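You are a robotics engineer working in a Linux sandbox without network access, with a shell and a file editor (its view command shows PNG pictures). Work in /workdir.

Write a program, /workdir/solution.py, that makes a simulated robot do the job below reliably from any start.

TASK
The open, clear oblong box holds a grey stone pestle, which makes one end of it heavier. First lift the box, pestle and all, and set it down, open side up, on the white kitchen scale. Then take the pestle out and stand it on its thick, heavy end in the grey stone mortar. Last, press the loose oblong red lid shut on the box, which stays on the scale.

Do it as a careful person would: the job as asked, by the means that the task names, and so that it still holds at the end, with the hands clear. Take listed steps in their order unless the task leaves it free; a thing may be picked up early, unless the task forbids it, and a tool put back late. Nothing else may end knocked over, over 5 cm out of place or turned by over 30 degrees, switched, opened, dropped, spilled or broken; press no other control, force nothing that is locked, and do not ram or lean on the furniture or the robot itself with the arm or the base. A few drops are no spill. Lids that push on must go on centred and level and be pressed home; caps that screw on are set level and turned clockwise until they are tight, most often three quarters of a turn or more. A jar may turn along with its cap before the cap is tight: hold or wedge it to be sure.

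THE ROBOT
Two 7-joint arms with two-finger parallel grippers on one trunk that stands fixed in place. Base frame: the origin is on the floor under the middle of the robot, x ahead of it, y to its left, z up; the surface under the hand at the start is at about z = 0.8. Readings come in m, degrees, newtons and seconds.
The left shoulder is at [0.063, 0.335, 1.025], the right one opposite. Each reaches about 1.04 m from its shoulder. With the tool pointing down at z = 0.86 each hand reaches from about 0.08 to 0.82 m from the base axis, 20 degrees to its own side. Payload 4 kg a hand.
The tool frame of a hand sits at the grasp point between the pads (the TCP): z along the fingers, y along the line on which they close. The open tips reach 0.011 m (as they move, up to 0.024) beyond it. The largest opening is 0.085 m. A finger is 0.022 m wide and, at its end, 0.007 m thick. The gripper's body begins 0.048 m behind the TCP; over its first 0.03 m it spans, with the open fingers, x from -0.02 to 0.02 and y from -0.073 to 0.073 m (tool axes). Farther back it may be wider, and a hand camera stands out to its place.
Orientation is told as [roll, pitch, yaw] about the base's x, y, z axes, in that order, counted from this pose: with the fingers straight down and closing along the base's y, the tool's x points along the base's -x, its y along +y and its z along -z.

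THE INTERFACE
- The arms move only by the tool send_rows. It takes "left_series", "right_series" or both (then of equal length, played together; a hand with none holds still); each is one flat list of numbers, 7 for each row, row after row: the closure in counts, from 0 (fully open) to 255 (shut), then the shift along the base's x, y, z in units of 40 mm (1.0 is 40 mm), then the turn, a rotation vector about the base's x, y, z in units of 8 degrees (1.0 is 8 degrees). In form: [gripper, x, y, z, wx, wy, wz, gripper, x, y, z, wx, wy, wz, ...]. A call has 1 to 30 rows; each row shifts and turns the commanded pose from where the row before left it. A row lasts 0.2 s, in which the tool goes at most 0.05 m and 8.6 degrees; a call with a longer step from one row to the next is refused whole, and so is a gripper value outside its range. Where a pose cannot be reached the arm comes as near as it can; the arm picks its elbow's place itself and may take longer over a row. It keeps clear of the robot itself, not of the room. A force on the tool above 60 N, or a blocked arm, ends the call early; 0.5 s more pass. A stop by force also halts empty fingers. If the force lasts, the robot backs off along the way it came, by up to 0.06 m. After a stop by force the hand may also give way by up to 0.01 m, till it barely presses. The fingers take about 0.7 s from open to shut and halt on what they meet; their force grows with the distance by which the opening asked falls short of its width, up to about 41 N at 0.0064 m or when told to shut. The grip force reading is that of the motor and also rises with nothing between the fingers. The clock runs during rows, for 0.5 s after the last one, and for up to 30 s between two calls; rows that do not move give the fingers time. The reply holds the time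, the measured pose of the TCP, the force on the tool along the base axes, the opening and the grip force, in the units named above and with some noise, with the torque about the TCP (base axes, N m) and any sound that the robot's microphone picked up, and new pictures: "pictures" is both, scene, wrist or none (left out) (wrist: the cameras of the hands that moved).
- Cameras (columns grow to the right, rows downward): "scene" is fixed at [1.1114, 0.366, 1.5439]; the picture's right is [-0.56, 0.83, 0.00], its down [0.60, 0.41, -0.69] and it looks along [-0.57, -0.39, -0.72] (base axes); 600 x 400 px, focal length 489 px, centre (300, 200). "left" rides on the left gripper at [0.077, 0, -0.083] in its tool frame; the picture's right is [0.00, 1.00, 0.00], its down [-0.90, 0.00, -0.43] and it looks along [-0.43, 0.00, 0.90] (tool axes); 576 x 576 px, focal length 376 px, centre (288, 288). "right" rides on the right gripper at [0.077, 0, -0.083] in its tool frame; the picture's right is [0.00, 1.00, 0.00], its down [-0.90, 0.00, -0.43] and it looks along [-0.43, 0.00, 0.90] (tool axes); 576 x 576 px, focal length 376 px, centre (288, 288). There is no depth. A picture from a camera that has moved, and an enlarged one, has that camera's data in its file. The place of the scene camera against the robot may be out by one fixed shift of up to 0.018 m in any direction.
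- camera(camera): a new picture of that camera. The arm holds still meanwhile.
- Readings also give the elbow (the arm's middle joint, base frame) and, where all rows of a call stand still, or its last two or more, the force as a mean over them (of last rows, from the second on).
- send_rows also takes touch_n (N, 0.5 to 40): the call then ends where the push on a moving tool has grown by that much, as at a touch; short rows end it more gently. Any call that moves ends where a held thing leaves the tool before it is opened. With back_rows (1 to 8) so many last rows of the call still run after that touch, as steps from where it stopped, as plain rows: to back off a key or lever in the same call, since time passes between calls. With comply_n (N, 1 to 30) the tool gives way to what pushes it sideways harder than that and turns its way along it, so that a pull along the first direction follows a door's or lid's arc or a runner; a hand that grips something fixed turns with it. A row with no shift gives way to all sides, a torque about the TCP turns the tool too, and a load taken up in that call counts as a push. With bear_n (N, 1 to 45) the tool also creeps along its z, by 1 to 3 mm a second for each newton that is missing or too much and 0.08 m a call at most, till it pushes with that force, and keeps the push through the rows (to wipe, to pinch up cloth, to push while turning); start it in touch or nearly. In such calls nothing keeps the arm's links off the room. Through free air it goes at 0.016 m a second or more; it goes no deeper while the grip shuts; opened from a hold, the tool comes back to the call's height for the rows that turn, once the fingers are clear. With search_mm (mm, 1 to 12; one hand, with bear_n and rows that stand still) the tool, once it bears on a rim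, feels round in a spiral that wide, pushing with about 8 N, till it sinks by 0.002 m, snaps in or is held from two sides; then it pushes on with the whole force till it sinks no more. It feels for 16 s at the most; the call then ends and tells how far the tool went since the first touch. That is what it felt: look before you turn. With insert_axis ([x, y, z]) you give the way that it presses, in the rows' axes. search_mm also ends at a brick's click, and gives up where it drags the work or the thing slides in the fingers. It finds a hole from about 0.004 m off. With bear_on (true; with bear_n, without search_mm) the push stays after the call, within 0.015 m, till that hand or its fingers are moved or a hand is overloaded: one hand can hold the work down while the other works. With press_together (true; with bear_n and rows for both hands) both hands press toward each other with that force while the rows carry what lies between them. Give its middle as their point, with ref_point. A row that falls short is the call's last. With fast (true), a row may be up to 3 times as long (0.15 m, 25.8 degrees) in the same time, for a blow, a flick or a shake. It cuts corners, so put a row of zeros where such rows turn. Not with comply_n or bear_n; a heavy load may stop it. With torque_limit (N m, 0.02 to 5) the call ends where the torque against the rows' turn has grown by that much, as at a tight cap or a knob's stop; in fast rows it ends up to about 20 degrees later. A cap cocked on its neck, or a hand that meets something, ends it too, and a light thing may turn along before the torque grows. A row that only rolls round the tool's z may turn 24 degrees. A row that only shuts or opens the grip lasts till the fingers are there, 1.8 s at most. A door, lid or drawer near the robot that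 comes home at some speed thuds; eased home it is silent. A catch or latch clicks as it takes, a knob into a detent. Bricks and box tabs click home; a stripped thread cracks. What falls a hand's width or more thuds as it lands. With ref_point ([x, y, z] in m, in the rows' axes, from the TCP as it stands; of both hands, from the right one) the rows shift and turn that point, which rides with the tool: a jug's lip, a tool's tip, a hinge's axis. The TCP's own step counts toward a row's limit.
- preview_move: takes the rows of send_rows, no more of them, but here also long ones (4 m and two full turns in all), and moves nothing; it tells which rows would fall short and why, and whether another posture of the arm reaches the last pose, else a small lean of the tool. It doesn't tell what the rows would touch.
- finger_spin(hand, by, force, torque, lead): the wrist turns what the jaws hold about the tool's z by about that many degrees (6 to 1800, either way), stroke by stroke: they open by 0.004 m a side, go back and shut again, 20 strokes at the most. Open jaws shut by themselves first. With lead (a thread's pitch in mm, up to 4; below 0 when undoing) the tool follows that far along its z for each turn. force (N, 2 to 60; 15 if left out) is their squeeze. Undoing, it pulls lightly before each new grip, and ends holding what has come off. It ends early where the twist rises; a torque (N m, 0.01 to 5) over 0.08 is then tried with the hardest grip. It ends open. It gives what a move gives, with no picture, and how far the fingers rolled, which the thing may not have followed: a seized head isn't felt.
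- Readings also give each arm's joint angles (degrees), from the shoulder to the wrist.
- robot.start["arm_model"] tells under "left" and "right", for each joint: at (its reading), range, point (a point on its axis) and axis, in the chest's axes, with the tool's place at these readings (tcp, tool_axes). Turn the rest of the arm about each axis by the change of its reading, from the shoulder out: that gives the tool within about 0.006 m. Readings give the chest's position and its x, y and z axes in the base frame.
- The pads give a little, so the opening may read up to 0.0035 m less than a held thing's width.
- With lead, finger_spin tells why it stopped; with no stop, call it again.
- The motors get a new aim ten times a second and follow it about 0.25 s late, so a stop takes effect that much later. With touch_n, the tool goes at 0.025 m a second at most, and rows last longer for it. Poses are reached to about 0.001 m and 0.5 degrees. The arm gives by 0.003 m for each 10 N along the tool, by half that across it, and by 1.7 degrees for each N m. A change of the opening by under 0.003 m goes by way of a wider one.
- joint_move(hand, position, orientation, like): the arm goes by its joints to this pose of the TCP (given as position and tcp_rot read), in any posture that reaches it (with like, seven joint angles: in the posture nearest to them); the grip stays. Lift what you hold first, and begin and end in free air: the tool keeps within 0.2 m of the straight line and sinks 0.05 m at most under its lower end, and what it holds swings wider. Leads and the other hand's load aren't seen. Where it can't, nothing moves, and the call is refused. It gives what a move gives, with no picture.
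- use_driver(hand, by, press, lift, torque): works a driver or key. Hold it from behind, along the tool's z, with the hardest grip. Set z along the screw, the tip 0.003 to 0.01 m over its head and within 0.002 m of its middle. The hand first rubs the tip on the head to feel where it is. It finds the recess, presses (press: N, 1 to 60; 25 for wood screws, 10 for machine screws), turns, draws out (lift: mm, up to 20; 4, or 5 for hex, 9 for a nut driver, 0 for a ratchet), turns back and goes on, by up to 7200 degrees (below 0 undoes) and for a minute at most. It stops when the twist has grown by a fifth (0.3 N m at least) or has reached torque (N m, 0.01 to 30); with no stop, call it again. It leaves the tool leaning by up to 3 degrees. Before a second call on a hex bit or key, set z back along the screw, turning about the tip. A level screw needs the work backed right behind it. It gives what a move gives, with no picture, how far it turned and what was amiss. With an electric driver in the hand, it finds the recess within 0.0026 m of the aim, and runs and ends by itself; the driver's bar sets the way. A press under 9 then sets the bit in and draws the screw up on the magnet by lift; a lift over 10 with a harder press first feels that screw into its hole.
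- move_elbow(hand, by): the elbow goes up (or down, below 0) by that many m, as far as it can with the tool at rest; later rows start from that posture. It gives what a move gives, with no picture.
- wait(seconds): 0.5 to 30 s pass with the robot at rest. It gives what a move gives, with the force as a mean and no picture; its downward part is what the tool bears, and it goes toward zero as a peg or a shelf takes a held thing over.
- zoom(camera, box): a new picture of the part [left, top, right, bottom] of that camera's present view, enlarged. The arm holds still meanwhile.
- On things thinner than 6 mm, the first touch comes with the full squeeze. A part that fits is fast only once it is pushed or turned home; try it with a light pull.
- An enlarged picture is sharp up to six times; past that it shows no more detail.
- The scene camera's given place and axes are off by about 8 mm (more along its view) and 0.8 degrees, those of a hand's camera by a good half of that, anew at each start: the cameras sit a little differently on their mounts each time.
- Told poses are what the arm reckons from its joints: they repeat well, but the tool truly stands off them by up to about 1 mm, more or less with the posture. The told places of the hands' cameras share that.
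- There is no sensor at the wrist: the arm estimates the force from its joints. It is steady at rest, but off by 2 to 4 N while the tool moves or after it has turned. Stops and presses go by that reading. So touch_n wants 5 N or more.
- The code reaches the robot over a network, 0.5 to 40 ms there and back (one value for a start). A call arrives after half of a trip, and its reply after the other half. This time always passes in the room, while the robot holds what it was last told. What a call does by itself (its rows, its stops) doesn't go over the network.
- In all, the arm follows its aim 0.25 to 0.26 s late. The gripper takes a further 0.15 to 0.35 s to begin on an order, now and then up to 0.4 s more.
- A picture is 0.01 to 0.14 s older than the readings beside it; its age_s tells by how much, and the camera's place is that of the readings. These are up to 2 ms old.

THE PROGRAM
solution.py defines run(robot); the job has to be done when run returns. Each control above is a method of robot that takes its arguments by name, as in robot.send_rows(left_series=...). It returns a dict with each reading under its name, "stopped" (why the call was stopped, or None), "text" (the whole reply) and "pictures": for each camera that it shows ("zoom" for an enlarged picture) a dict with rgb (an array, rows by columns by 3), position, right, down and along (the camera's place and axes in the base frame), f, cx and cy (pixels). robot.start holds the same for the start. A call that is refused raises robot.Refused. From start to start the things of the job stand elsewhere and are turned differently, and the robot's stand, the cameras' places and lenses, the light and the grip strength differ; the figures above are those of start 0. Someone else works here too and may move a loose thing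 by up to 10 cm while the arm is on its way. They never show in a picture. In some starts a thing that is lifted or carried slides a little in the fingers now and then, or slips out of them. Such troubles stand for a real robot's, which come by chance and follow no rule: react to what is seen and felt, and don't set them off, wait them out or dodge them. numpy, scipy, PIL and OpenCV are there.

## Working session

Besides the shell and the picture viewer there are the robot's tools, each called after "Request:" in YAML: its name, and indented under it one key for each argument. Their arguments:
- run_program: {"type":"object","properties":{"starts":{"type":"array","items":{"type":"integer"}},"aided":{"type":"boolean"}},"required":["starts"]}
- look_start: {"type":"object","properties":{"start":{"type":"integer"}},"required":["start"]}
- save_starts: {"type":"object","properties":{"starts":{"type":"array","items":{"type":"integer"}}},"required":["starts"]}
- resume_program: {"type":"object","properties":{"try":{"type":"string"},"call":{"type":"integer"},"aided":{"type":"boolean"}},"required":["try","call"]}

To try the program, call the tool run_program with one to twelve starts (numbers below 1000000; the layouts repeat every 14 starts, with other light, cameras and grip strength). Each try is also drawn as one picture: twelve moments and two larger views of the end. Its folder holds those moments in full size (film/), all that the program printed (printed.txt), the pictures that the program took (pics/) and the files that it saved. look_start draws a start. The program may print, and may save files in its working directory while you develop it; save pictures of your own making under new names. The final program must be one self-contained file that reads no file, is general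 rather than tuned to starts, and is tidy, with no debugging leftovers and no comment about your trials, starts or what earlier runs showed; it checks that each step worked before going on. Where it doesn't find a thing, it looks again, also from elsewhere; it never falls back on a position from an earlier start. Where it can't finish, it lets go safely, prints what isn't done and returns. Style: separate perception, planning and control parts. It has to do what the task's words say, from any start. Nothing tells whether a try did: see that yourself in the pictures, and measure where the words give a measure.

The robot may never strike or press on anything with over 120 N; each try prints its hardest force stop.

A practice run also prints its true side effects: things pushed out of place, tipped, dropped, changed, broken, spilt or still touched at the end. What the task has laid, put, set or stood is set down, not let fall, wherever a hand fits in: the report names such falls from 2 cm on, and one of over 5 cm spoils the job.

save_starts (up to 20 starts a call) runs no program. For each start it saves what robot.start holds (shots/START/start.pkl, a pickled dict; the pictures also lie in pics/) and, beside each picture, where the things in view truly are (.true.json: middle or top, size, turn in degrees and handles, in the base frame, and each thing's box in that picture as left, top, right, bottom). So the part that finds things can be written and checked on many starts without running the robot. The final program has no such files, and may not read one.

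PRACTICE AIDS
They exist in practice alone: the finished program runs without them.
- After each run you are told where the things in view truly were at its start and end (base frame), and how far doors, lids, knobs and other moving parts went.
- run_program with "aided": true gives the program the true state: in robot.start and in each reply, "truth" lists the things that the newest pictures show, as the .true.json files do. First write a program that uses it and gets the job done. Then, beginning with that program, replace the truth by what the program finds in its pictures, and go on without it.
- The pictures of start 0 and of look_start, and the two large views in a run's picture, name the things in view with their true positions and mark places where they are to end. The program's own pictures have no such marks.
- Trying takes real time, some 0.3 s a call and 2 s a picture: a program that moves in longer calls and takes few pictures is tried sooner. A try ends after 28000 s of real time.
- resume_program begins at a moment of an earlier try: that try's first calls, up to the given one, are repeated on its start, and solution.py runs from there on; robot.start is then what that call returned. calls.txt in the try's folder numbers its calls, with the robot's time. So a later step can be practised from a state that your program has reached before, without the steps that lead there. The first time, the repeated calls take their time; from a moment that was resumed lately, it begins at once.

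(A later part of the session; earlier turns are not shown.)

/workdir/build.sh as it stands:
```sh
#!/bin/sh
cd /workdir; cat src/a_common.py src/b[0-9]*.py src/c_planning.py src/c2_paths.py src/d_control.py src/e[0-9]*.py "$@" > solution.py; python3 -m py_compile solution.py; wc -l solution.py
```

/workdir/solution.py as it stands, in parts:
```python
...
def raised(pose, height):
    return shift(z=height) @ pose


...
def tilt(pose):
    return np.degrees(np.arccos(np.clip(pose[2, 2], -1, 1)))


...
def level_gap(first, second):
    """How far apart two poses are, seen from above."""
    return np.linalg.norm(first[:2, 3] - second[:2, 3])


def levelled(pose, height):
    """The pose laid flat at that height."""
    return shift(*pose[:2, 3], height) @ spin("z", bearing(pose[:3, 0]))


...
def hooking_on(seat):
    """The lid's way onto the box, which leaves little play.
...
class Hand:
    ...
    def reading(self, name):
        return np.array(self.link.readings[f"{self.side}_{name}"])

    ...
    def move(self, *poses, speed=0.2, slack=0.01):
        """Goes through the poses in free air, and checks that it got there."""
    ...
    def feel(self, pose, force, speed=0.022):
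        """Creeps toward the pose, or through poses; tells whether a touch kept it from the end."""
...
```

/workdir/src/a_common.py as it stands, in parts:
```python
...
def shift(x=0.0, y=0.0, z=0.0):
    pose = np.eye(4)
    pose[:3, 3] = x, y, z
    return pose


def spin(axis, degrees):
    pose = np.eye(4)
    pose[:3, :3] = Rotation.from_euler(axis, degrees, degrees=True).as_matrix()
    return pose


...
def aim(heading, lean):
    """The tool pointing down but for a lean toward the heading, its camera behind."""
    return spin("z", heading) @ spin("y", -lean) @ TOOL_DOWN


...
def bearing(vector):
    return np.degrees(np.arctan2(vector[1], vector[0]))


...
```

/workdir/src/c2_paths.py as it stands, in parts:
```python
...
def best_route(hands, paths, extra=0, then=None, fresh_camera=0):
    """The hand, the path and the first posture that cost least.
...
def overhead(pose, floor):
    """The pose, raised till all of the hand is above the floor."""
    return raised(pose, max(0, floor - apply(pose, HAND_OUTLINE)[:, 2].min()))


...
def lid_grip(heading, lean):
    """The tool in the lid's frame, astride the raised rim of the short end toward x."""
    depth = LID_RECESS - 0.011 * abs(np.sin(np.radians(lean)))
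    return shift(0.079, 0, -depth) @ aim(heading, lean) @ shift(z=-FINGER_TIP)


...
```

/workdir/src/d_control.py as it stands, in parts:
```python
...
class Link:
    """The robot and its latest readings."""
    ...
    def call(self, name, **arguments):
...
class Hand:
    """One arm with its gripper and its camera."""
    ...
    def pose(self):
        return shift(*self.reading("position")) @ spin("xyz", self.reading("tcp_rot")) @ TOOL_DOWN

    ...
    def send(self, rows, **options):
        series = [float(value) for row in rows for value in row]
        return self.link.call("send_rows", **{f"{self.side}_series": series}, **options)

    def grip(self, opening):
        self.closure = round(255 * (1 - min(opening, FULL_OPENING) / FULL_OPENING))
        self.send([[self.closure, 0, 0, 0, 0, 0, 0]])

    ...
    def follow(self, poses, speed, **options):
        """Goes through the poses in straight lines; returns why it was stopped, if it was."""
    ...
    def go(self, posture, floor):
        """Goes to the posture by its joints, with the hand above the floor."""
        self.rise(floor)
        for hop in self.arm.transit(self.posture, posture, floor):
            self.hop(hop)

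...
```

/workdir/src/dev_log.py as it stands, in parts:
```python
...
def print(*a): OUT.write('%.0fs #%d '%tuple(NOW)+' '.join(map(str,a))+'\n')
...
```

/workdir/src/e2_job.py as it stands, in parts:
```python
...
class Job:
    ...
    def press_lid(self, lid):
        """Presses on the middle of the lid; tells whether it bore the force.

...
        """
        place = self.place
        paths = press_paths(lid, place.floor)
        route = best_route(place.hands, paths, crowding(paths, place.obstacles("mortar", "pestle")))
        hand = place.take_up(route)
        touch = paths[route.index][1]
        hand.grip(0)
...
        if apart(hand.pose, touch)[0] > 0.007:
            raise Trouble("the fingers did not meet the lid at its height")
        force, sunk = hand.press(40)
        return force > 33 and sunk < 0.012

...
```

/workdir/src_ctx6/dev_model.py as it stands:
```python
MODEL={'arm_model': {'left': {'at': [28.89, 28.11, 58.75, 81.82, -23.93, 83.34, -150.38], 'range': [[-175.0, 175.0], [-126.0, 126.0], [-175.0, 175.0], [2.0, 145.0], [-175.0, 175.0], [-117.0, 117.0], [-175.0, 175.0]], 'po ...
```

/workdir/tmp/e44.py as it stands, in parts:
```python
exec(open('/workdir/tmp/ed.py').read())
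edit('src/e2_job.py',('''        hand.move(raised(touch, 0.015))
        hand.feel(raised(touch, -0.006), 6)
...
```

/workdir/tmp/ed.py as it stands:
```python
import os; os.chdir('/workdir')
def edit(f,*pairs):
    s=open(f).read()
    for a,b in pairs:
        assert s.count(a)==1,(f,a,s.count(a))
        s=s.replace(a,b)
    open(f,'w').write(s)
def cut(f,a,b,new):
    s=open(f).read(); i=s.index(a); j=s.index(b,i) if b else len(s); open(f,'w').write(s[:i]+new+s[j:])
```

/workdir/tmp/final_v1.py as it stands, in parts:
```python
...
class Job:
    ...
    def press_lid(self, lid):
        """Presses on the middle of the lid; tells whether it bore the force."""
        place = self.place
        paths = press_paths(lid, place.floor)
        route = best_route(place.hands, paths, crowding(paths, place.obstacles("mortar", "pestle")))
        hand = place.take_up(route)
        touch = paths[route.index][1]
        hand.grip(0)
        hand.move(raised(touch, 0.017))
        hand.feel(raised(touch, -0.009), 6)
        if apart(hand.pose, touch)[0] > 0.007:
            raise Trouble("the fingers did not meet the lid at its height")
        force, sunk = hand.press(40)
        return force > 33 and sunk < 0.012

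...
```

```bash
cd /workdir && cat > tmp/e45.py <<'E'
exec(open('/workdir/tmp/ed.py').read())
edit('src/e2_job.py',('''        """Presses on the middle of the lid; tells whether it bore the force."""
''','''        """Presses on the middle of the lid; tells whether it bore the force.

        The push grows slowly and steadily, so that the lid has time to sink home.
        """
'''),('''        hand.move(raised(touch, 0.017))
        hand.feel(raised(touch, -0.009), 6)
''','''        hand.move(raised(touch, 0.013))
        hand.feel(raised(touch, -0.016), 25, speed=0.008)
'''))
E
python3 tmp/e45.py && ./build.sh && cp solution.py tmp/final_v2.py && diff tmp/final_v1.py solution.py; sed -n '/def press_lid/,/return force/p' solution.py
```

```text
1596 solution.py
1551c1551,1554
<         """Presses on the middle of the lid; tells whether it bore the force."""
---
>         """Presses on the middle of the lid; tells whether it bore the force.
> 
>         The push grows slowly and steadily, so that the lid has time to sink home.
>         """
1558,1559c1561,1562
<         hand.move(raised(touch, 0.017))
<         hand.feel(raised(touch, -0.009), 6)
---
>         hand.move(raised(touch, 0.013))
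>         hand.feel(raised(touch, -0.016), 25, speed=0.008)
    def press_lid(self, lid):
        """Presses on the middle of the lid; tells whether it bore the force.

        The push grows slowly and steadily, so that the lid has time to sink home.
        """
        place = self.place
        paths = press_paths(lid, place.floor)
        route = best_route(place.hands, paths, crowding(paths, place.obstacles("mortar", "pestle")))
        hand = place.take_up(route)
        touch = paths[route.index][1]
        hand.grip(0)
        hand.move(raised(touch, 0.013))
        hand.feel(raised(touch, -0.016), 25, speed=0.008)
        if apart(hand.pose, touch)[0] > 0.007:
            raise Trouble("the fingers did not meet the lid at its height")
        force, sunk = hand.press(40)
        return force > 33 and sunk < 0.012
```

Request:
run_program:
  starts: [307,308,309,310,311,312,313]

```text
start 307: the program ran to its end; ended at 329 s after 190 calls; force stops 0; side effects: none; picture: runs/047_start307/film.png
truly, at the start (base frame, m): food box middle [0.348, 0.666, 0.83], turned -94.0 degrees; kitchen scale pan top [0.408, 0.43, 0.818], turned -90.0 degrees; pestle middle [0.349, 0.665, 0.843], turned -85.0 degrees; tongs middle [0.376, 0.215, 0.815], turned 2.0 degrees; kitchen scale middle [0.39, 0.43, 0.809], turned -90.0 degrees; kitchen scale tare button middle [0.304, 0.375, 0.819], slid to -0.0 (shut 0.0, open 0.002); soup spoon middle [0.565, 0.29, 0.809], turned -86.0 degrees; bean tub lid middle [0.67, 0.435, 0.897], turned -90.0 degrees; lid middle [0.52, 0.65, 0.818], turned -90.0 degrees; bean tub middle [0.67, 0.435, 0.85], turned -90.0 degrees; steel mixing bowl middle [0.73, 0.25, 0.845], turned -90.0 degrees
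truly, at the end (base frame, m): food box middle [0.404, 0.434, 0.848], turned 92.0 degrees; pestle middle [0.796, 0.658, 0.899], turned -2.0 degrees; mortar top [0.805, 0.653, 0.824], turned 60.0 degrees; bean tub lid middle [0.67, 0.435, 0.897], turned -90.0 degrees; mortar middle [0.805, 0.653, 0.845], turned 60.0 degrees; bean tub middle [0.67, 0.435, 0.85], turned -90.0 degrees; starch tub lid middle [0.82, 0.45, 0.897], turned -90.0 degrees; starch tub middle [0.82, 0.45, 0.85], turned -90.0 degrees; lid middle [0.404, 0.434, 0.879], turned -88.0 degrees; glass paste bowl middle [0.471, 0.885, 0.832], turned -90.0 degrees; bean paste lump middle [0.506, 0.895, 0.812]; kitchen scale middle [0.39, 0.43, 0.809], turned -90.0 degrees; bean paste lump middle [0.472, 0.912, 0.811]; steel mixing bowl middle [0.73, 0.25, 0.845], turned -90.0 degrees; soup spoon middle [0.565, 0.29, 0.809], turned -86.0 degrees
truly, parts that move: kitchen scale tare button slides from 0 (shut) to 2 (open) mm: -0 at the start, -0 to -0 on the way, -0 at the end
pestle_into_mortar: the left hand was stopped in row 7 (left hand): the held thing left the tool; the commanded pose is now the measured one
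The job is done.

start 308: the program ran to its end; ended at 332 s after 187 calls; force stops 0; side effects: none; picture: runs/047_start308/film.png
truly, at the start (base frame, m): food box middle [0.647, 0.225, 0.83], turned -139.0 degrees; kitchen scale pan top [0.522, 0.016, 0.818], turned -135.0 degrees; pestle middle [0.646, 0.224, 0.843], turned -130.0 degrees; mortar top [0.964, -0.069, 0.824], turned 120.0 degrees; kitchen scale tare button middle [0.409, 0.05, 0.819], slid to -0.0 (shut 0.0, open 0.002); tongs middle [0.347, -0.114, 0.815], turned -43.0 degrees; soup spoon middle [0.534, -0.194, 0.809], turned -131.0 degrees; bean tub lid middle [0.711, -0.166, 0.897], turned -135.0 degrees; kitchen scale middle [0.509, 0.028, 0.809], turned -135.0 degrees; bean tub middle [0.711, -0.166, 0.85], turned -135.0 degrees; steel mixing bowl middle [0.622, -0.339, 0.845], turned -135.0 degrees
truly, at the end (base frame, m): food box middle [0.511, 0.015, 0.848], turned -44.0 degrees; pestle middle [0.955, -0.074, 0.899], turned 23.0 degrees; mortar top [0.964, -0.069, 0.824], turned 120.0 degrees; bean tub lid middle [0.711, -0.166, 0.897], turned -135.0 degrees; mortar middle [0.964, -0.069, 0.845], turned 120.0 degrees; bean tub middle [0.711, -0.166, 0.85], turned -135.0 degrees; starch tub lid middle [0.827, -0.262, 0.897], turned -135.0 degrees; starch tub middle [0.827, -0.262, 0.85], turned -135.0 degrees; lid middle [0.511, 0.015, 0.879], turned 136.0 degrees; glass paste bowl middle [0.888, 0.292, 0.832], turned -135.0 degrees; bean paste lump middle [0.92, 0.275, 0.812]; bean paste lump middle [0.907, 0.311, 0.811]; kitchen scale middle [0.509, 0.028, 0.809], turned -135.0 degrees
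truly, parts that move: kitchen scale tare button slides from 0 (shut) to 2 (open) mm: -0 at the start, -0 to -0 on the way, -0 at the end
The job is done.

start 309: the program ran to its end; ended at 570 s after 353 calls; force stops 0; side effects: none; picture: runs/047_start309/film.png
truly, at the start (base frame, m): food box middle [0.682, 0.19, 0.83], turned -139.0 degrees; kitchen scale pan top [0.557, -0.02, 0.818], turned -135.0 degrees; pestle middle [0.682, 0.188, 0.843], turned -130.0 degrees; mortar top [0.891, -0.119, 0.824], turned -55.0 degrees; tongs middle [0.382, -0.149, 0.815], turned -43.0 degrees; kitchen scale tare button middle [0.445, 0.015, 0.819], slid to -0.0 (shut 0.0, open 0.002); kitchen scale middle [0.544, -0.007, 0.809], turned -135.0 degrees; soup spoon middle [0.569, -0.23, 0.809], turned -131.0 degrees; bean tub lid middle [0.746, -0.202, 0.897], turned -135.0 degrees; bean tub middle [0.746, -0.202, 0.85], turned -135.0 degrees; steel mixing bowl middle [0.658, -0.375, 0.845], turned -135.0 degrees; leaf shred middle [0.759, 0.354, 0.801]; leaf shred middle [0.765, 0.345, 0.801]
truly, at the end (base frame, m): food box middle [0.566, -0.025, 0.848], turned -106.0 degrees; pestle middle [0.89, -0.115, 0.899], turned -78.0 degrees; mortar top [0.891, -0.119, 0.824], turned -55.0 degrees; bean tub lid middle [0.746, -0.202, 0.897], turned -135.0 degrees; lid middle [0.566, -0.025, 0.877], turned -106.0 degrees; bean tub middle [0.746, -0.202, 0.85], turned -135.0 degrees; mortar middle [0.891, -0.119, 0.845], turned -55.0 degrees; starch tub lid middle [0.863, -0.297, 0.897], turned -135.0 degrees; kitchen scale middle [0.545, -0.007, 0.809], turned -135.0 degrees; starch tub middle [0.863, -0.297, 0.85], turned -135.0 degrees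; soup spoon middle [0.569, -0.23, 0.809], turned -131.0 degrees; steel mixing bowl middle [0.658, -0.375, 0.845], turned -135.0 degrees; kitchen scale tare button middle [0.445, 0.015, 0.819], slid to -0.0 (shut 0.0, open 0.002); tongs middle [0.382, -0.149, 0.815], turned -43.0 degrees; glass paste bowl middle [0.923, 0.257, 0.832], turned -135.0 degrees
truly, parts that move: kitchen scale tare button slides from 0 (shut) to 2 (open) mm: -0 at the start, -0 to -0 on the way, -0 at the end
box_onto_scale: the box has tilted in the fingers
box_onto_scale: the box is not firmly in the fingers (opening 0.0000 m)
box_onto_scale: the box has tilted in the fingers
pestle_into_mortar: the left hand was stopped in row 7 (left hand): the held thing left the tool; the commanded pose is now the measured one
pestle_into_mortar: the left hand was stopped in row 7 (left hand): the held thing left the tool; the commanded pose is now the measured one
shut_box: the left hand was stopped in row 8 (left hand): the held thing left the tool; the commanded pose is now the measured one
shut_box: the left hand was stopped in row 10 (left hand): the held thing left the tool; the commanded pose is now the measured one
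The job is done.

start 310: the program ran to its end; ended at 317 s after 183 calls; force stops 0; side effects: none; picture: runs/047_start310/film.png
truly, at the start (base frame, m): food box middle [0.647, 0.225, 0.83], turned -139.0 degrees; kitchen scale pan top [0.522, 0.016, 0.818], turned -135.0 degrees; pestle middle [0.646, 0.224, 0.843], turned -130.0 degrees; mortar top [0.957, -0.055, 0.824], turned 18.0 degrees; tongs middle [0.347, -0.114, 0.815], turned -43.0 degrees; kitchen scale tare button middle [0.409, 0.05, 0.819], slid to -0.0 (shut 0.0, open 0.002); kitchen scale middle [0.509, 0.028, 0.809], turned -135.0 degrees; soup spoon middle [0.534, -0.194, 0.809], turned -131.0 degrees; leaf shred middle [0.724, 0.39, 0.801]; leaf shred middle [0.73, 0.381, 0.801]; bean tub lid middle [0.711, -0.166, 0.897], turned -135.0 degrees; lid middle [0.757, 0.092, 0.818], turned -135.0 degrees
truly, at the end (base frame, m): food box middle [0.517, 0.014, 0.848], turned 107.0 degrees; pestle middle [0.948, -0.056, 0.899], turned -1.0 degrees; mortar top [0.957, -0.055, 0.824], turned 18.0 degrees; bean tub lid middle [0.711, -0.166, 0.897], turned -135.0 degrees; mortar middle [0.957, -0.055, 0.845], turned 18.0 degrees; bean tub middle [0.711, -0.166, 0.85], turned -135.0 degrees; starch tub lid middle [0.827, -0.261, 0.897], turned -135.0 degrees; starch tub middle [0.827, -0.261, 0.85], turned -135.0 degrees; lid middle [0.517, 0.014, 0.877], turned -73.0 degrees; glass paste bowl middle [0.888, 0.293, 0.832], turned -135.0 degrees; kitchen scale middle [0.509, 0.028, 0.809], turned -135.0 degrees; steel mixing bowl middle [0.622, -0.339, 0.845], turned -135.0 degrees; soup spoon middle [0.534, -0.194, 0.809], turned -131.0 degrees
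truly, parts that move: kitchen scale tare button slides from 0 (shut) to 2 (open) mm: -0 at the start, -0 to -0 on the way, -0 at the end
The job is done.

start 311: the program ran to its end; ended at 380 s after 214 calls; force stops 0; side effects: none; picture: runs/047_start311/film.png
truly, at the start (base frame, m): food box middle [0.682, 0.261, 0.83], turned -139.0 degrees; kitchen scale pan top [0.557, 0.051, 0.818], turned -135.0 degrees; pestle middle [0.682, 0.259, 0.843], turned -130.0 degrees; mortar top [0.978, -0.125, 0.824], turned 61.0 degrees; tongs middle [0.382, -0.078, 0.815], turned -43.0 degrees; kitchen scale tare button middle [0.445, 0.086, 0.819], slid to -0.0 (shut 0.0, open 0.002); soup spoon middle [0.569, -0.159, 0.809], turned -131.0 degrees; kitchen scale middle [0.544, 0.064, 0.809], turned -135.0 degrees; bean tub lid middle [0.746, -0.131, 0.897], turned -135.0 degrees; bean tub middle [0.746, -0.131, 0.85], turned -135.0 degrees; steel mixing bowl middle [0.658, -0.304, 0.845], turned -135.0 degrees
truly, at the end (base frame, m): pestle middle [0.97, -0.122, 0.899], turned -25.0 degrees; mortar top [0.978, -0.125, 0.824], turned 61.0 degrees; starch tub lid middle [0.863, -0.226, 0.897], turned -135.0 degrees; bean tub lid middle [0.746, -0.131, 0.897], turned -135.0 degrees; starch tub middle [0.863, -0.226, 0.85], turned -135.0 degrees; bean tub middle [0.746, -0.131, 0.85], turned -135.0 degrees; mortar middle [0.978, -0.125, 0.845], turned 61.0 degrees; steel mixing bowl middle [0.658, -0.304, 0.845], turned -135.0 degrees; soup spoon middle [0.569, -0.159, 0.809], turned -131.0 degrees; lid middle [0.562, 0.045, 0.877], turned -104.0 degrees
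truly, parts that move: kitchen scale tare button slides from 0 (shut) to 2 (open) mm: -0 at the start, -0 to -0 on the way, -0 at the end
The job is done.

start 312: the program ran to its end; ended at 445 s after 250 calls; force stops 0; side effects: none; picture: runs/047_start312/film.png
truly, at the start (base frame, m): food box middle [0.717, 0.154, 0.83], turned -139.0 degrees; kitchen scale pan top [0.593, -0.055, 0.818], turned -135.0 degrees; pestle middle [0.717, 0.153, 0.843], turned -130.0 degrees; mortar top [0.994, -0.109, 0.824], turned 133.0 degrees; tongs middle [0.417, -0.184, 0.815], turned -43.0 degrees; soup spoon middle [0.605, -0.265, 0.809], turned -131.0 degrees; kitchen scale tare button middle [0.48, -0.021, 0.819], slid to -0.0 (shut 0.0, open 0.002); kitchen scale middle [0.58, -0.042, 0.809], turned -135.0 degrees; bean tub lid middle [0.781, -0.237, 0.897], turned -135.0 degrees; bean tub middle [0.781, -0.237, 0.85], turned -135.0 degrees; steel mixing bowl middle [0.693, -0.41, 0.845], turned -135.0 degrees; lid middle [0.827, 0.021, 0.818], turned -135.0 degrees; starch tub lid middle [0.898, -0.332, 0.897], turned -135.0 degrees; leaf shred middle [0.795, 0.319, 0.801]; leaf shred middle [0.8, 0.31, 0.801]
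truly, at the end (base frame, m): pestle middle [0.985, -0.109, 0.899], turned -5.0 degrees; mortar top [0.994, -0.109, 0.824], turned 133.0 degrees; bean tub lid middle [0.781, -0.237, 0.897], turned -135.0 degrees; starch tub lid middle [0.898, -0.332, 0.897], turned -135.0 degrees; bean tub middle [0.781, -0.237, 0.85], turned -135.0 degrees; mortar middle [0.994, -0.109, 0.845], turned 133.0 degrees; starch tub middle [0.898, -0.332, 0.85], turned -135.0 degrees; lid middle [0.594, -0.054, 0.877], turned -73.0 degrees; steel mixing bowl middle [0.693, -0.41, 0.845], turned -135.0 degrees; kitchen scale middle [0.58, -0.042, 0.809], turned -135.0 degrees; soup spoon middle [0.605, -0.265, 0.809], turned -131.0 degrees
truly, parts that move: kitchen scale tare button slides from 0 (shut) to 2 (open) mm: -0 at the start, -0 to -0 on the way, -0 at the end
shut_box: the left hand was stopped in row 7 (left hand): the held thing left the tool; the commanded pose is now the measured one
shut_box: the left hand was stopped in row 9 (left hand): the held thing left the tool; the commanded pose is now the measured one
The job is done.

start 313: the program ran to its end; ended at 322 s after 183 calls; force stops 0; side effects: none; picture: runs/047_start313/film.png
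truly, at the start (base frame, m): food box middle [0.647, 0.225, 0.83], turned -139.0 degrees; kitchen scale pan top [0.522, 0.016, 0.818], turned -135.0 degrees; pestle middle [0.646, 0.224, 0.843], turned -130.0 degrees; mortar top [0.906, 0.042, 0.824], turned 125.0 degrees; tongs middle [0.347, -0.114, 0.815], turned -43.0 degrees; soup spoon middle [0.534, -0.194, 0.809], turned -131.0 degrees; kitchen scale middle [0.509, 0.028, 0.809], turned -135.0 degrees; kitchen scale tare button middle [0.409, 0.05, 0.819], slid to -0.0 (shut 0.0, open 0.002); bean tub lid middle [0.711, -0.166, 0.897], turned -135.0 degrees; bean tub middle [0.711, -0.166, 0.85], turned -135.0 degrees; steel mixing bowl middle [0.622, -0.339, 0.845], turned -135.0 degrees; leaf shred middle [0.724, 0.389, 0.801]; leaf shred middle [0.73, 0.381, 0.801]; lid middle [0.757, 0.092, 0.818], turned -135.0 degrees; starch tub lid middle [0.827, -0.262, 0.897], turned -135.0 degrees
truly, at the end (base frame, m): food box middle [0.517, 0.011, 0.848], turned -45.0 degrees; kitchen scale pan top [0.522, 0.016, 0.818], turned -135.0 degrees; pestle middle [0.898, 0.038, 0.899], turned 25.0 degrees; mortar top [0.906, 0.042, 0.824], turned 125.0 degrees; mortar middle [0.906, 0.042, 0.845], turned 125.0 degrees; bean tub lid middle [0.711, -0.166, 0.897], turned -135.0 degrees; lid middle [0.517, 0.011, 0.877], turned 136.0 degrees; bean tub middle [0.711, -0.166, 0.85], turned -135.0 degrees; kitchen scale middle [0.509, 0.028, 0.809], turned -135.0 degrees; glass paste bowl middle [0.888, 0.292, 0.832], turned -135.0 degrees; bean paste lump middle [0.92, 0.275, 0.812]; starch tub lid middle [0.827, -0.262, 0.897], turned -135.0 degrees; bean paste lump middle [0.907, 0.311, 0.811]; starch tub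 middle [0.827, -0.262, 0.85], turned -135.0 degrees; leaf shred middle [0.73, 0.381, 0.801]; leaf shred middle [0.724, 0.389, 0.801]
truly, parts that move: kitchen scale tare button slides from 0 (shut) to 2 (open) mm: -0 at the start, -0 to -0 on the way, -0 at the end
The job is done.
```

```bash
cd /workdir; for s in 307 308; do tail -42 runs/047_start$s/calls.txt | tr '\n' ';'; echo;  ls runs/047_start$s/pics | grep png | tail -9 | tr '\n' ' '; echo; done; python3 - <<'E'
import cv2,glob,numpy as np
ims=[]
for d in sorted(glob.glob('/workdir/runs/04[17]_start*')):
    im=cv2.imread(sorted(glob.glob(d+'/film/*.png'))[-1]); im=cv2.resize(im,(450,300),interpolation=cv2.INTER_AREA)
    cv2.putText(im,d[-3:],(5,22),0,0.8,(0,255,255),2); ims.append(im)
ims+= [0*ims[0]]*(16-len(ims))
cv2.imwrite('/workdir/tmp/ends.png',np.vstack([np.hstack(ims[i:i+4]) for i in range(0,16,4)]))
E
```

```text
149 263.1 s send_rows;150 264.1 s wait;151 264.1 s camera;152 268.8 s send_rows;153 271.6 s send_rows;154 272.7 s wait;155 272.7 s camera;156 274.3 s send_rows;157 275.8 s send_rows;158 277.2 s send_rows;159 280.9 s send_rows;160 287.4 s send_rows;161 288.1 s send_rows;162 289.3 s send_rows;163 291.6 s send_rows;164 293.1 s joint_move;165 294.9 s send_rows;166 295.9 s wait;167 295.9 s camera;168 296.9 s send_rows;169 297.9 s wait;170 297.9 s camera;171 300.9 s joint_move;172 302.9 s send_rows;173 304.2 s send_rows;174 308.5 s send_rows;175 311.4 s send_rows;176 312.9 s send_rows;177 314.9 s send_rows;178 316.4 s joint_move;179 318.1 s send_rows;180 319.1 s wait;181 319.2 s camera;182 320.1 s send_rows;183 321.1 s wait;184 321.2 s camera;185 325.7 s joint_move;186 326.7 s wait;187 326.7 s camera;188 327.6 s send_rows;189 328.7 s wait;190 328.7 s camera;
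174_left.png 177_left.png 181_left.png 195_left.png 198_left.png 210_left.png 213_left.png 217_left.png 220_left.png 
146 262.2 s send_rows;147 263.3 s wait;148 263.3 s camera;149 267.8 s send_rows;150 270.9 s send_rows;151 271.9 s wait;152 272.0 s camera;153 273.8 s send_rows;154 275.3 s send_rows;155 276.4 s send_rows;156 280.3 s send_rows;157 286.9 s send_rows;158 287.6 s send_rows;159 288.7 s send_rows;160 291.1 s send_rows;161 294.0 s joint_move;162 295.6 s send_rows;163 296.6 s wait;164 296.6 s camera;165 297.7 s send_rows;166 298.7 s wait;167 298.8 s camera;168 301.6 s joint_move;169 303.1 s send_rows;170 304.4 s send_rows;171 309.3 s send_rows;172 312.2 s send_rows;173 313.7 s send_rows;174 315.7 s send_rows;175 318.5 s joint_move;176 320.2 s send_rows;177 321.2 s wait;178 321.2 s camera;179 322.2 s send_rows;180 323.2 s wait;181 323.2 s camera;182 328.4 s joint_move;183 329.4 s wait;184 329.4 s camera;185 330.5 s send_rows;186 331.5 s wait;187 331.5 s camera;
172_left.png 175_left.png 179_left.png 193_left.png 196_left.png 209_left.png 212_left.png 215_left.png 218_left.png 
```

View /workdir/tmp/ends.png

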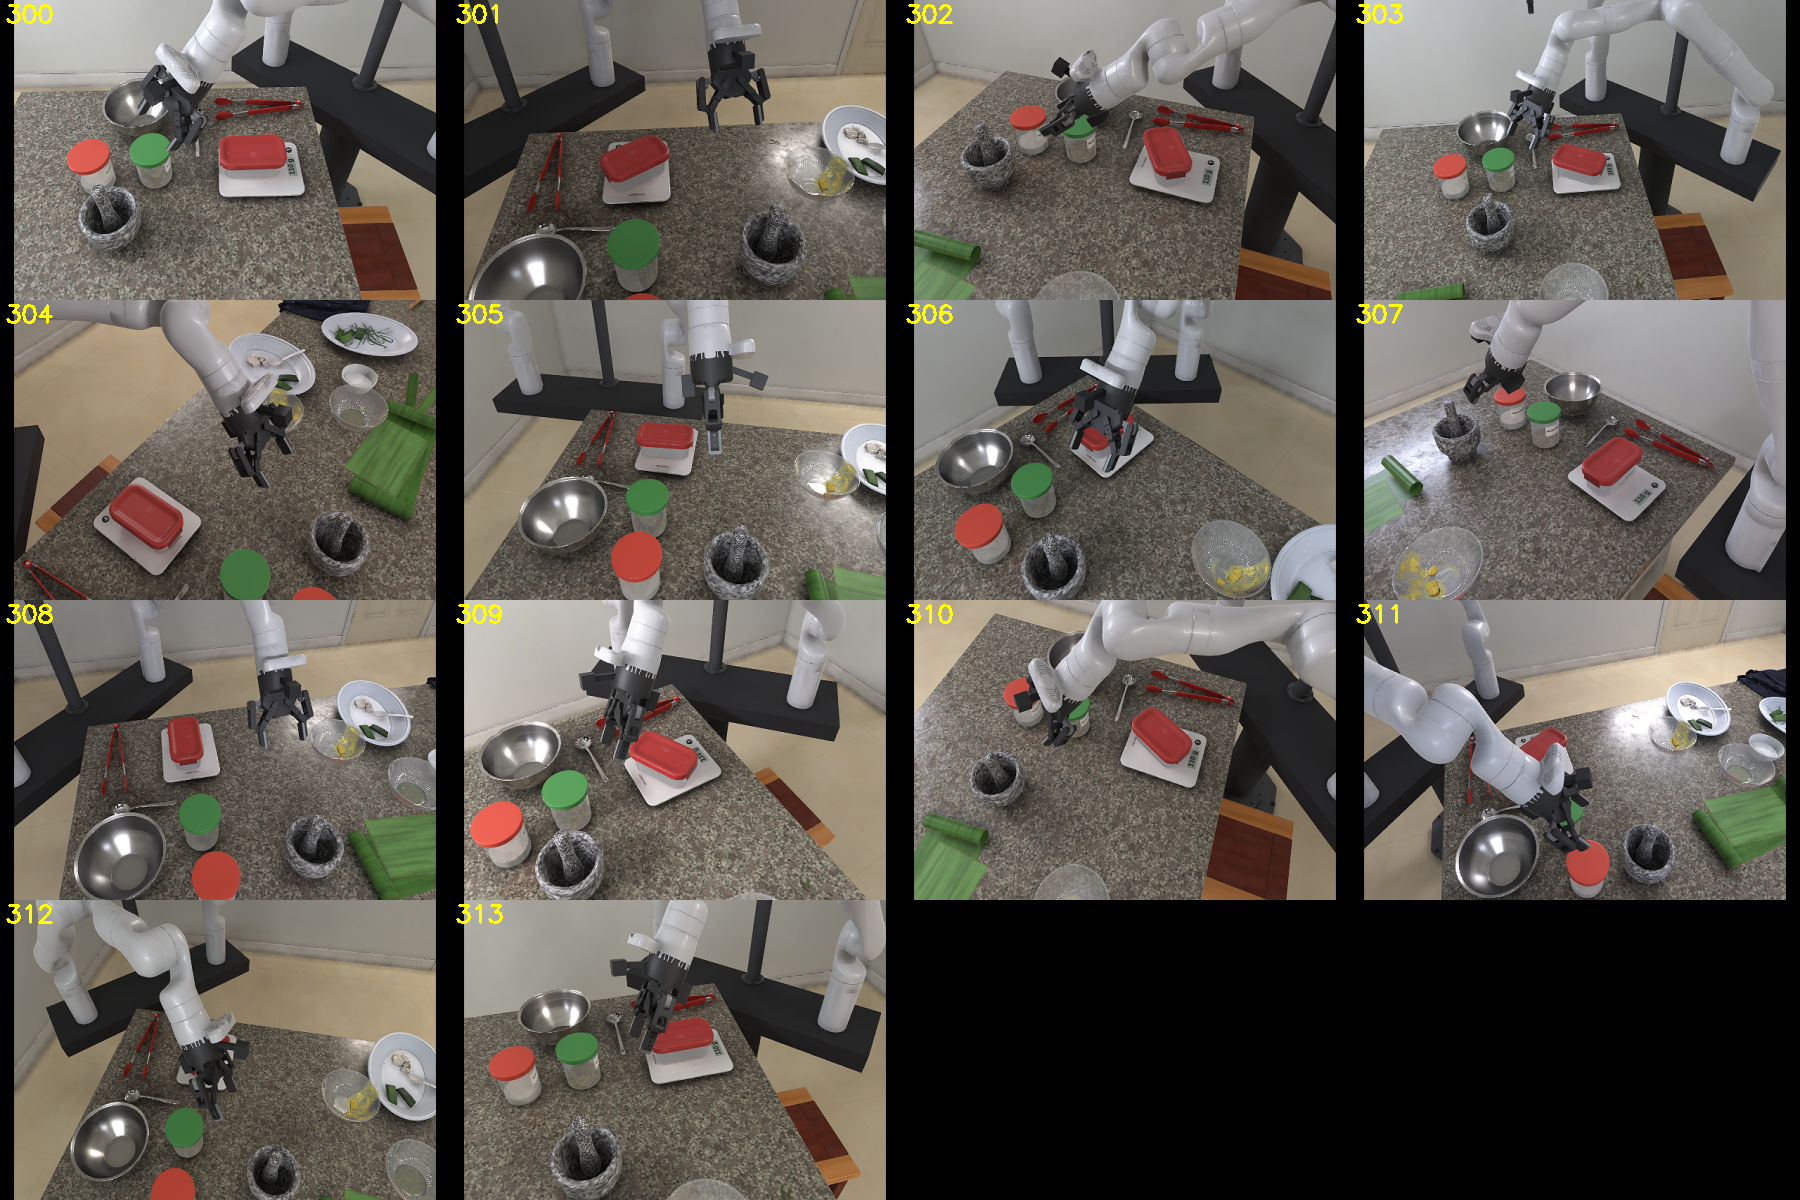

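```bash
cd /workdir && cat > src/dev_t.py <<'E'
class R:
    def __init__(s,r): s.r=r; s.start={**r.start,**MODEL}; s.Refused=r.Refused
    def __getattr__(s,n): return getattr(s.r,n)
SIDE='left'
def run(robot):
    np.set_printoptions(precision=4,suppress=True,linewidth=200)
    link=Link(R(robot)); link.call('wait',seconds=0.5); hand=Hand(link,SIDE)
    def truth(say=''):
        t={x['name']:x for x in link.call('camera',camera=SIDE)['truth']}
        print(say,[(t[n]['centre'],t[n]['yaw'],t[n]['tilt']) for n in ('lid','food box') if n in t],hand.width); return t['lid']
    l=truth(); lid=shift(*l['centre'])@spin('z',l['yaw'])@shift(z=0.0088)
    opts=[lid@spin('z',e)@lid_grip(h,0) for e in (0,180) for h in (90,270)]
    paths=[[overhead(p,1.0),p] for p in opts]; route=best_route([hand],paths); p=opts[route.index]
    hand.go(route.posture,1.0)
    c=shift(*lid[:2,3],0.909)@aim(bearing(-p[:3,0]),0)
    def pull():
        hand.move(raised(hand.aimed,0.02)); hand.grip(0.024); hand.move(raised(p,0.02)); hand.feel(raised(p,0),6,speed=0.01); hand.grip(0)
        hand.move(raised(p,0.004),speed=0.02); truth('pulled'); hand.move(raised(p,0.0008),speed=0.01); hand.grip(0.022); hand.move(raised(p,0.02)); truth('released'); hand.grip(0)
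    def press(fs):
        hand.move(raised(c,0.015),c,speed=0.08); z=[]
        for g in fs:
            r=hand.send([[255,0,0,0,0,0,0]]*8,bear_n=g); z.append(hand.pose[2,3])
        hand.follow([raised(hand.aimed,0.012)],0.05); hand.aimed=hand.pose
        truth(f'{fs} {np.array(z)*1e3-900}')
    pull(); press((4,8,10,12,16,25,4)); pull()
E
./build.sh src/dev_model.py src/dev_t.py
```

```text
1623 solution.py
```

Request:
resume_program:
  try: "047_start308"
  call: 167
  aided: true

```text
start 308: the program ran to its end; ended at 346 s after 37 calls; force stops 0; side effects: none; picture: runs/048_start308/film.png
truly, at the start (base frame, m): food box middle [0.647, 0.225, 0.83], turned -139.0 degrees; kitchen scale pan top [0.522, 0.016, 0.818], turned -135.0 degrees; pestle middle [0.646, 0.224, 0.843], turned -130.0 degrees; mortar top [0.964, -0.069, 0.824], turned 120.0 degrees; kitchen scale tare button middle [0.409, 0.05, 0.819], slid to -0.0 (shut 0.0, open 0.002); tongs middle [0.347, -0.114, 0.815], turned -43.0 degrees; soup spoon middle [0.534, -0.194, 0.809], turned -131.0 degrees; bean tub lid middle [0.711, -0.166, 0.897], turned -135.0 degrees; kitchen scale middle [0.509, 0.028, 0.809], turned -135.0 degrees; bean tub middle [0.711, -0.166, 0.85], turned -135.0 degrees; steel mixing bowl middle [0.622, -0.339, 0.845], turned -135.0 degrees
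truly, at the end (base frame, m): food box middle [0.51, 0.016, 0.848], turned -44.0 degrees; pestle middle [0.955, -0.074, 0.899], turned 23.0 degrees; mortar top [0.964, -0.069, 0.824], turned 120.0 degrees; lid middle [0.51, 0.016, 0.879], turned 136.0 degrees; kitchen scale tare button middle [0.409, 0.05, 0.819], slid to -0.0 (shut 0.0, open 0.002); kitchen scale middle [0.509, 0.028, 0.809], turned -135.0 degrees; tongs middle [0.347, -0.114, 0.815], turned -43.0 degrees; soup spoon middle [0.534, -0.194, 0.809], turned -131.0 degrees; bean tub lid middle [0.711, -0.166, 0.897], turned -135.0 degrees; bean tub middle [0.711, -0.166, 0.85], turned -135.0 degrees
truly, parts that move: kitchen scale tare button slides from 0 (shut) to 2 (open) mm: -0 at the start, -0 to -0 on the way, -0 at the end; second island drawer unit drawer slides from 0 (shut) to 475 (open) mm: 0 at the start, 0 to 0 on the way, 0 at the end
 [([0.511, 0.016, 0.879], 136.0, 0), ([0.511, 0.016, 0.848], -44.0, 0)] 0.085
pulled [([0.511, 0.016, 0.882], 136.0, 0), ([0.51, 0.017, 0.852], -44.0, 0)] 0.0121
released [([0.511, 0.016, 0.879], 136.0, 0), ([0.51, 0.017, 0.848], -44.0, 0)] 0.0218
(4, 8, 10, 12, 16, 25, 4) [7.1 7.  7.  6.9 7.  6.9 8. ] [([0.511, 0.016, 0.879], 136.0, 0), ([0.51, 0.016, 0.848], -44.0, 0)] 0.0
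pulled [([0.511, 0.016, 0.882], 136.0, 0), ([0.51, 0.016, 0.852], -44.0, 0)] 0.0121
released [([0.51, 0.016, 0.879], 136.0, 0), ([0.51, 0.016, 0.848], -44.0, 0)] 0.0218
```

```bash
cd /workdir; cat > src/dev_t.py <<'E'
class R:
    def __init__(s,r): s.r=r; s.start={**r.start,**MODEL}; s.Refused=r.Refused
    def __getattr__(s,n): return getattr(s.r,n)
SIDE='left'; ABOVE=0.0
def run(robot):
    np.set_printoptions(precision=4,suppress=True,linewidth=200)
    link=Link(R(robot)); link.call('wait',seconds=0.5); hand=Hand(link,SIDE); hand.closure=255
    def truth(say=''):
        t={x['name']:x for x in link.call('camera',camera=SIDE)['truth']}
        print(say,hand.reading('wrist_force'),[(t[n]['centre'],t[n]['yaw'],t[n]['tilt']) for n in ('lid','food box') if n in t],hand.width); return t
    t=truth(); S0=hooking_on(np.eye(4))[0]; box=shift(*t['food box']['centre'])
    opts=[(hand.pose@np.linalg.inv(lid_grip(h,l))@np.linalg.inv(S0),lid_grip(h,l),h,l) for h in (90,270) for l in (0,-10,10,-20,20,-30)]
    seat,grip,h,l=min(opts,key=lambda o:tilt(o[0])+300*level_gap(o[0],box)); seat=levelled(seat,seat[2,3]); print(h,l,seat[:3,3])
    way=[p@grip for p in hooking_on(seat)[1:]]; way[-1]=raised(way[-1],ABOVE); p=way[-1]
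    print(hand.feel(way,10,speed=0.015)); truth('hooked')
    hand.move(raised(p,0.004),speed=0.01); truth('pulled, never released'); hand.move(p,speed=0.01)
    hand.grip(0.02); hand.move(raised(p,0.02)); truth('released')
    q=raised(p,0.001-ABOVE); hand.move(raised(q,0.004)); hand.move(q,speed=0.005); hand.grip(0); hand.move(raised(q,0.004),speed=0.01); truth('pulled')
E
./build.sh src/dev_model.py src/dev_t.py
```

```text
1616 solution.py
```

Request:
resume_program:
  try: "047_start308"
  call: 156
  aided: true

```text
start 308: the program ran to its end; ended at 298 s after 16 calls; force stops 0; side effects: food box/cap is still touched; picture: runs/049_start308/film.png
truly, at the start (base frame, m): food box middle [0.647, 0.225, 0.83], turned -139.0 degrees; kitchen scale pan top [0.522, 0.016, 0.818], turned -135.0 degrees; pestle middle [0.646, 0.224, 0.843], turned -130.0 degrees; mortar top [0.964, -0.069, 0.824], turned 120.0 degrees; kitchen scale tare button middle [0.409, 0.05, 0.819], slid to -0.0 (shut 0.0, open 0.002); tongs middle [0.347, -0.114, 0.815], turned -43.0 degrees; soup spoon middle [0.534, -0.194, 0.809], turned -131.0 degrees; bean tub lid middle [0.711, -0.166, 0.897], turned -135.0 degrees; kitchen scale middle [0.509, 0.028, 0.809], turned -135.0 degrees; bean tub middle [0.711, -0.166, 0.85], turned -135.0 degrees; steel mixing bowl middle [0.622, -0.339, 0.845], turned -135.0 degrees
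truly, at the end (base frame, m): food box middle [0.51, 0.016, 0.848], turned -45.0 degrees; pestle middle [0.955, -0.074, 0.899], turned 23.0 degrees; mortar top [0.964, -0.069, 0.824], turned 120.0 degrees; lid middle [0.51, 0.016, 0.882], turned 136.0 degrees; kitchen scale tare button middle [0.409, 0.05, 0.819], slid to -0.0 (shut 0.0, open 0.002); kitchen scale middle [0.509, 0.028, 0.809], turned -135.0 degrees; tongs middle [0.347, -0.114, 0.815], turned -43.0 degrees; soup spoon middle [0.534, -0.194, 0.809], turned -131.0 degrees; bean tub lid middle [0.711, -0.166, 0.897], turned -135.0 degrees; bean tub middle [0.711, -0.166, 0.85], turned -135.0 degrees
truly, parts that move: kitchen scale tare button slides from 0 (shut) to 2 (open) mm: -0 at the start, -0 to -0 on the way, -0 at the end; second island drawer unit drawer slides from 0 (shut) to 475 (open) mm: 0 at the start, 0 to 0 on the way, 0 at the end
 [ 2.6 -0.9 -1. ] [([0.525, 0.017, 0.921], 136.0, 11), ([0.519, 0.015, 0.848], -45.0, 0)] 0.0121
270 -10 [0.5168 0.017  0.8887]
False
hooked [ 0.8  2.5 -1.3] [([0.51, 0.016, 0.879], 136.0, 0), ([0.51, 0.016, 0.848], -44.0, 0)] 0.0121
pulled, never released [-0.5  2.3 -1.3] [([0.51, 0.016, 0.882], 136.0, 0), ([0.51, 0.016, 0.848], -45.0, 0)] 0.0121
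released [ 0.   1.3 -0.8] [([0.51, 0.016, 0.879], 136.0, 0), ([0.51, 0.016, 0.848], -45.0, 0)] 0.0195
pulled [ 1.8 -0.7 -1.5] [([0.51, 0.016, 0.882], 136.0, 0), ([0.51, 0.016, 0.848], -45.0, 0)] 0.0121
```

```bash
cd /workdir && cat > src/dev_t.py <<'E'
class R:
    def __init__(s,r): s.r=r; s.start={**r.start,**MODEL}; s.Refused=r.Refused
    def __getattr__(s,n): return getattr(s.r,n)
SIDE='left'
def run(robot):
    np.set_printoptions(precision=4,suppress=True,linewidth=200)
    link=Link(R(robot)); link.call('wait',seconds=0.5); hand=Hand(link,SIDE)
    def truth(say=''):
        t={x['name']:x for x in link.call('camera',camera=SIDE)['truth']}
        print(say,hand.reading('wrist_force'),[(t[n]['centre'],t[n]['yaw'],t[n]['tilt']) for n in ('lid','food box') if n in t],hand.width); return t['lid']
    l=truth(); lid=shift(*l['centre'])@spin('z',l['yaw'])@shift(z=0.0088)
    opts=[lid@spin('z',e)@lid_grip(h,0) for e in (0,180) for h in (90,270)]
    paths=[[overhead(p,1.0),p] for p in opts]; route=best_route([hand],paths); p=raised(opts[route.index],0.0012)
    hand.go(route.posture,1.0)
    hand.grip(0.02); hand.move(raised(p,0.01)); hand.move(p,speed=0.005); truth('at'); hand.grip(0); truth('shut')
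    hand.move(raised(p,0.004),speed=0.01); truth('pulled'); hand.move(raised(p,0.001),speed=0.005); hand.grip(0.02); hand.move(raised(p,0.02)); truth('released')
E
./build.sh src/dev_model.py src/dev_t.py
```

```text
1614 solution.py
```

Request:
resume_program:
  try: "047_start308"
  call: 167
  aided: true

```text
start 308: the program ran to its end; ended at 314 s after 15 calls; force stops 0; side effects: none; picture: runs/050_start308/film.png
truly, at the start (base frame, m): food box middle [0.647, 0.225, 0.83], turned -139.0 degrees; kitchen scale pan top [0.522, 0.016, 0.818], turned -135.0 degrees; pestle middle [0.646, 0.224, 0.843], turned -130.0 degrees; mortar top [0.964, -0.069, 0.824], turned 120.0 degrees; kitchen scale tare button middle [0.409, 0.05, 0.819], slid to -0.0 (shut 0.0, open 0.002); tongs middle [0.347, -0.114, 0.815], turned -43.0 degrees; soup spoon middle [0.534, -0.194, 0.809], turned -131.0 degrees; bean tub lid middle [0.711, -0.166, 0.897], turned -135.0 degrees; kitchen scale middle [0.509, 0.028, 0.809], turned -135.0 degrees; bean tub middle [0.711, -0.166, 0.85], turned -135.0 degrees; steel mixing bowl middle [0.622, -0.339, 0.845], turned -135.0 degrees
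truly, at the end (base frame, m): food box middle [0.51, 0.017, 0.848], turned -44.0 degrees; pestle middle [0.955, -0.074, 0.899], turned 23.0 degrees; mortar top [0.964, -0.069, 0.824], turned 120.0 degrees; lid middle [0.511, 0.016, 0.879], turned 136.0 degrees; kitchen scale tare button middle [0.409, 0.05, 0.819], slid to -0.0 (shut 0.0, open 0.002); kitchen scale middle [0.509, 0.028, 0.809], turned -135.0 degrees; tongs middle [0.347, -0.114, 0.815], turned -43.0 degrees; soup spoon middle [0.534, -0.194, 0.809], turned -131.0 degrees; bean tub lid middle [0.711, -0.166, 0.897], turned -135.0 degrees; bean tub middle [0.711, -0.166, 0.85], turned -135.0 degrees
truly, parts that move: kitchen scale tare button slides from 0 (shut) to 2 (open) mm: -0 at the start, -0 to -0 on the way, -0 at the end
 [ 1.4 -1.4 -1. ] [([0.511, 0.016, 0.879], 136.0, 0), ([0.511, 0.016, 0.848], -44.0, 0)] 0.085
at [-0.7 -1.5  1.1] [([0.511, 0.016, 0.879], 136.0, 0), ([0.511, 0.016, 0.848], -44.0, 0)] 0.0199
shut [-1.  -1.6  1. ] [([0.511, 0.016, 0.879], 136.0, 0), ([0.51, 0.016, 0.848], -44.0, 0)] 0.0121
pulled [-2.6 -2.5 -0.5] [([0.51, 0.016, 0.882], 136.0, 0), ([0.51, 0.017, 0.852], -44.0, 0)] 0.0121
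released [ 0.1 -1.7  0.2] [([0.511, 0.016, 0.879], 136.0, 0), ([0.51, 0.017, 0.848], -44.0, 0)] 0.0199
```

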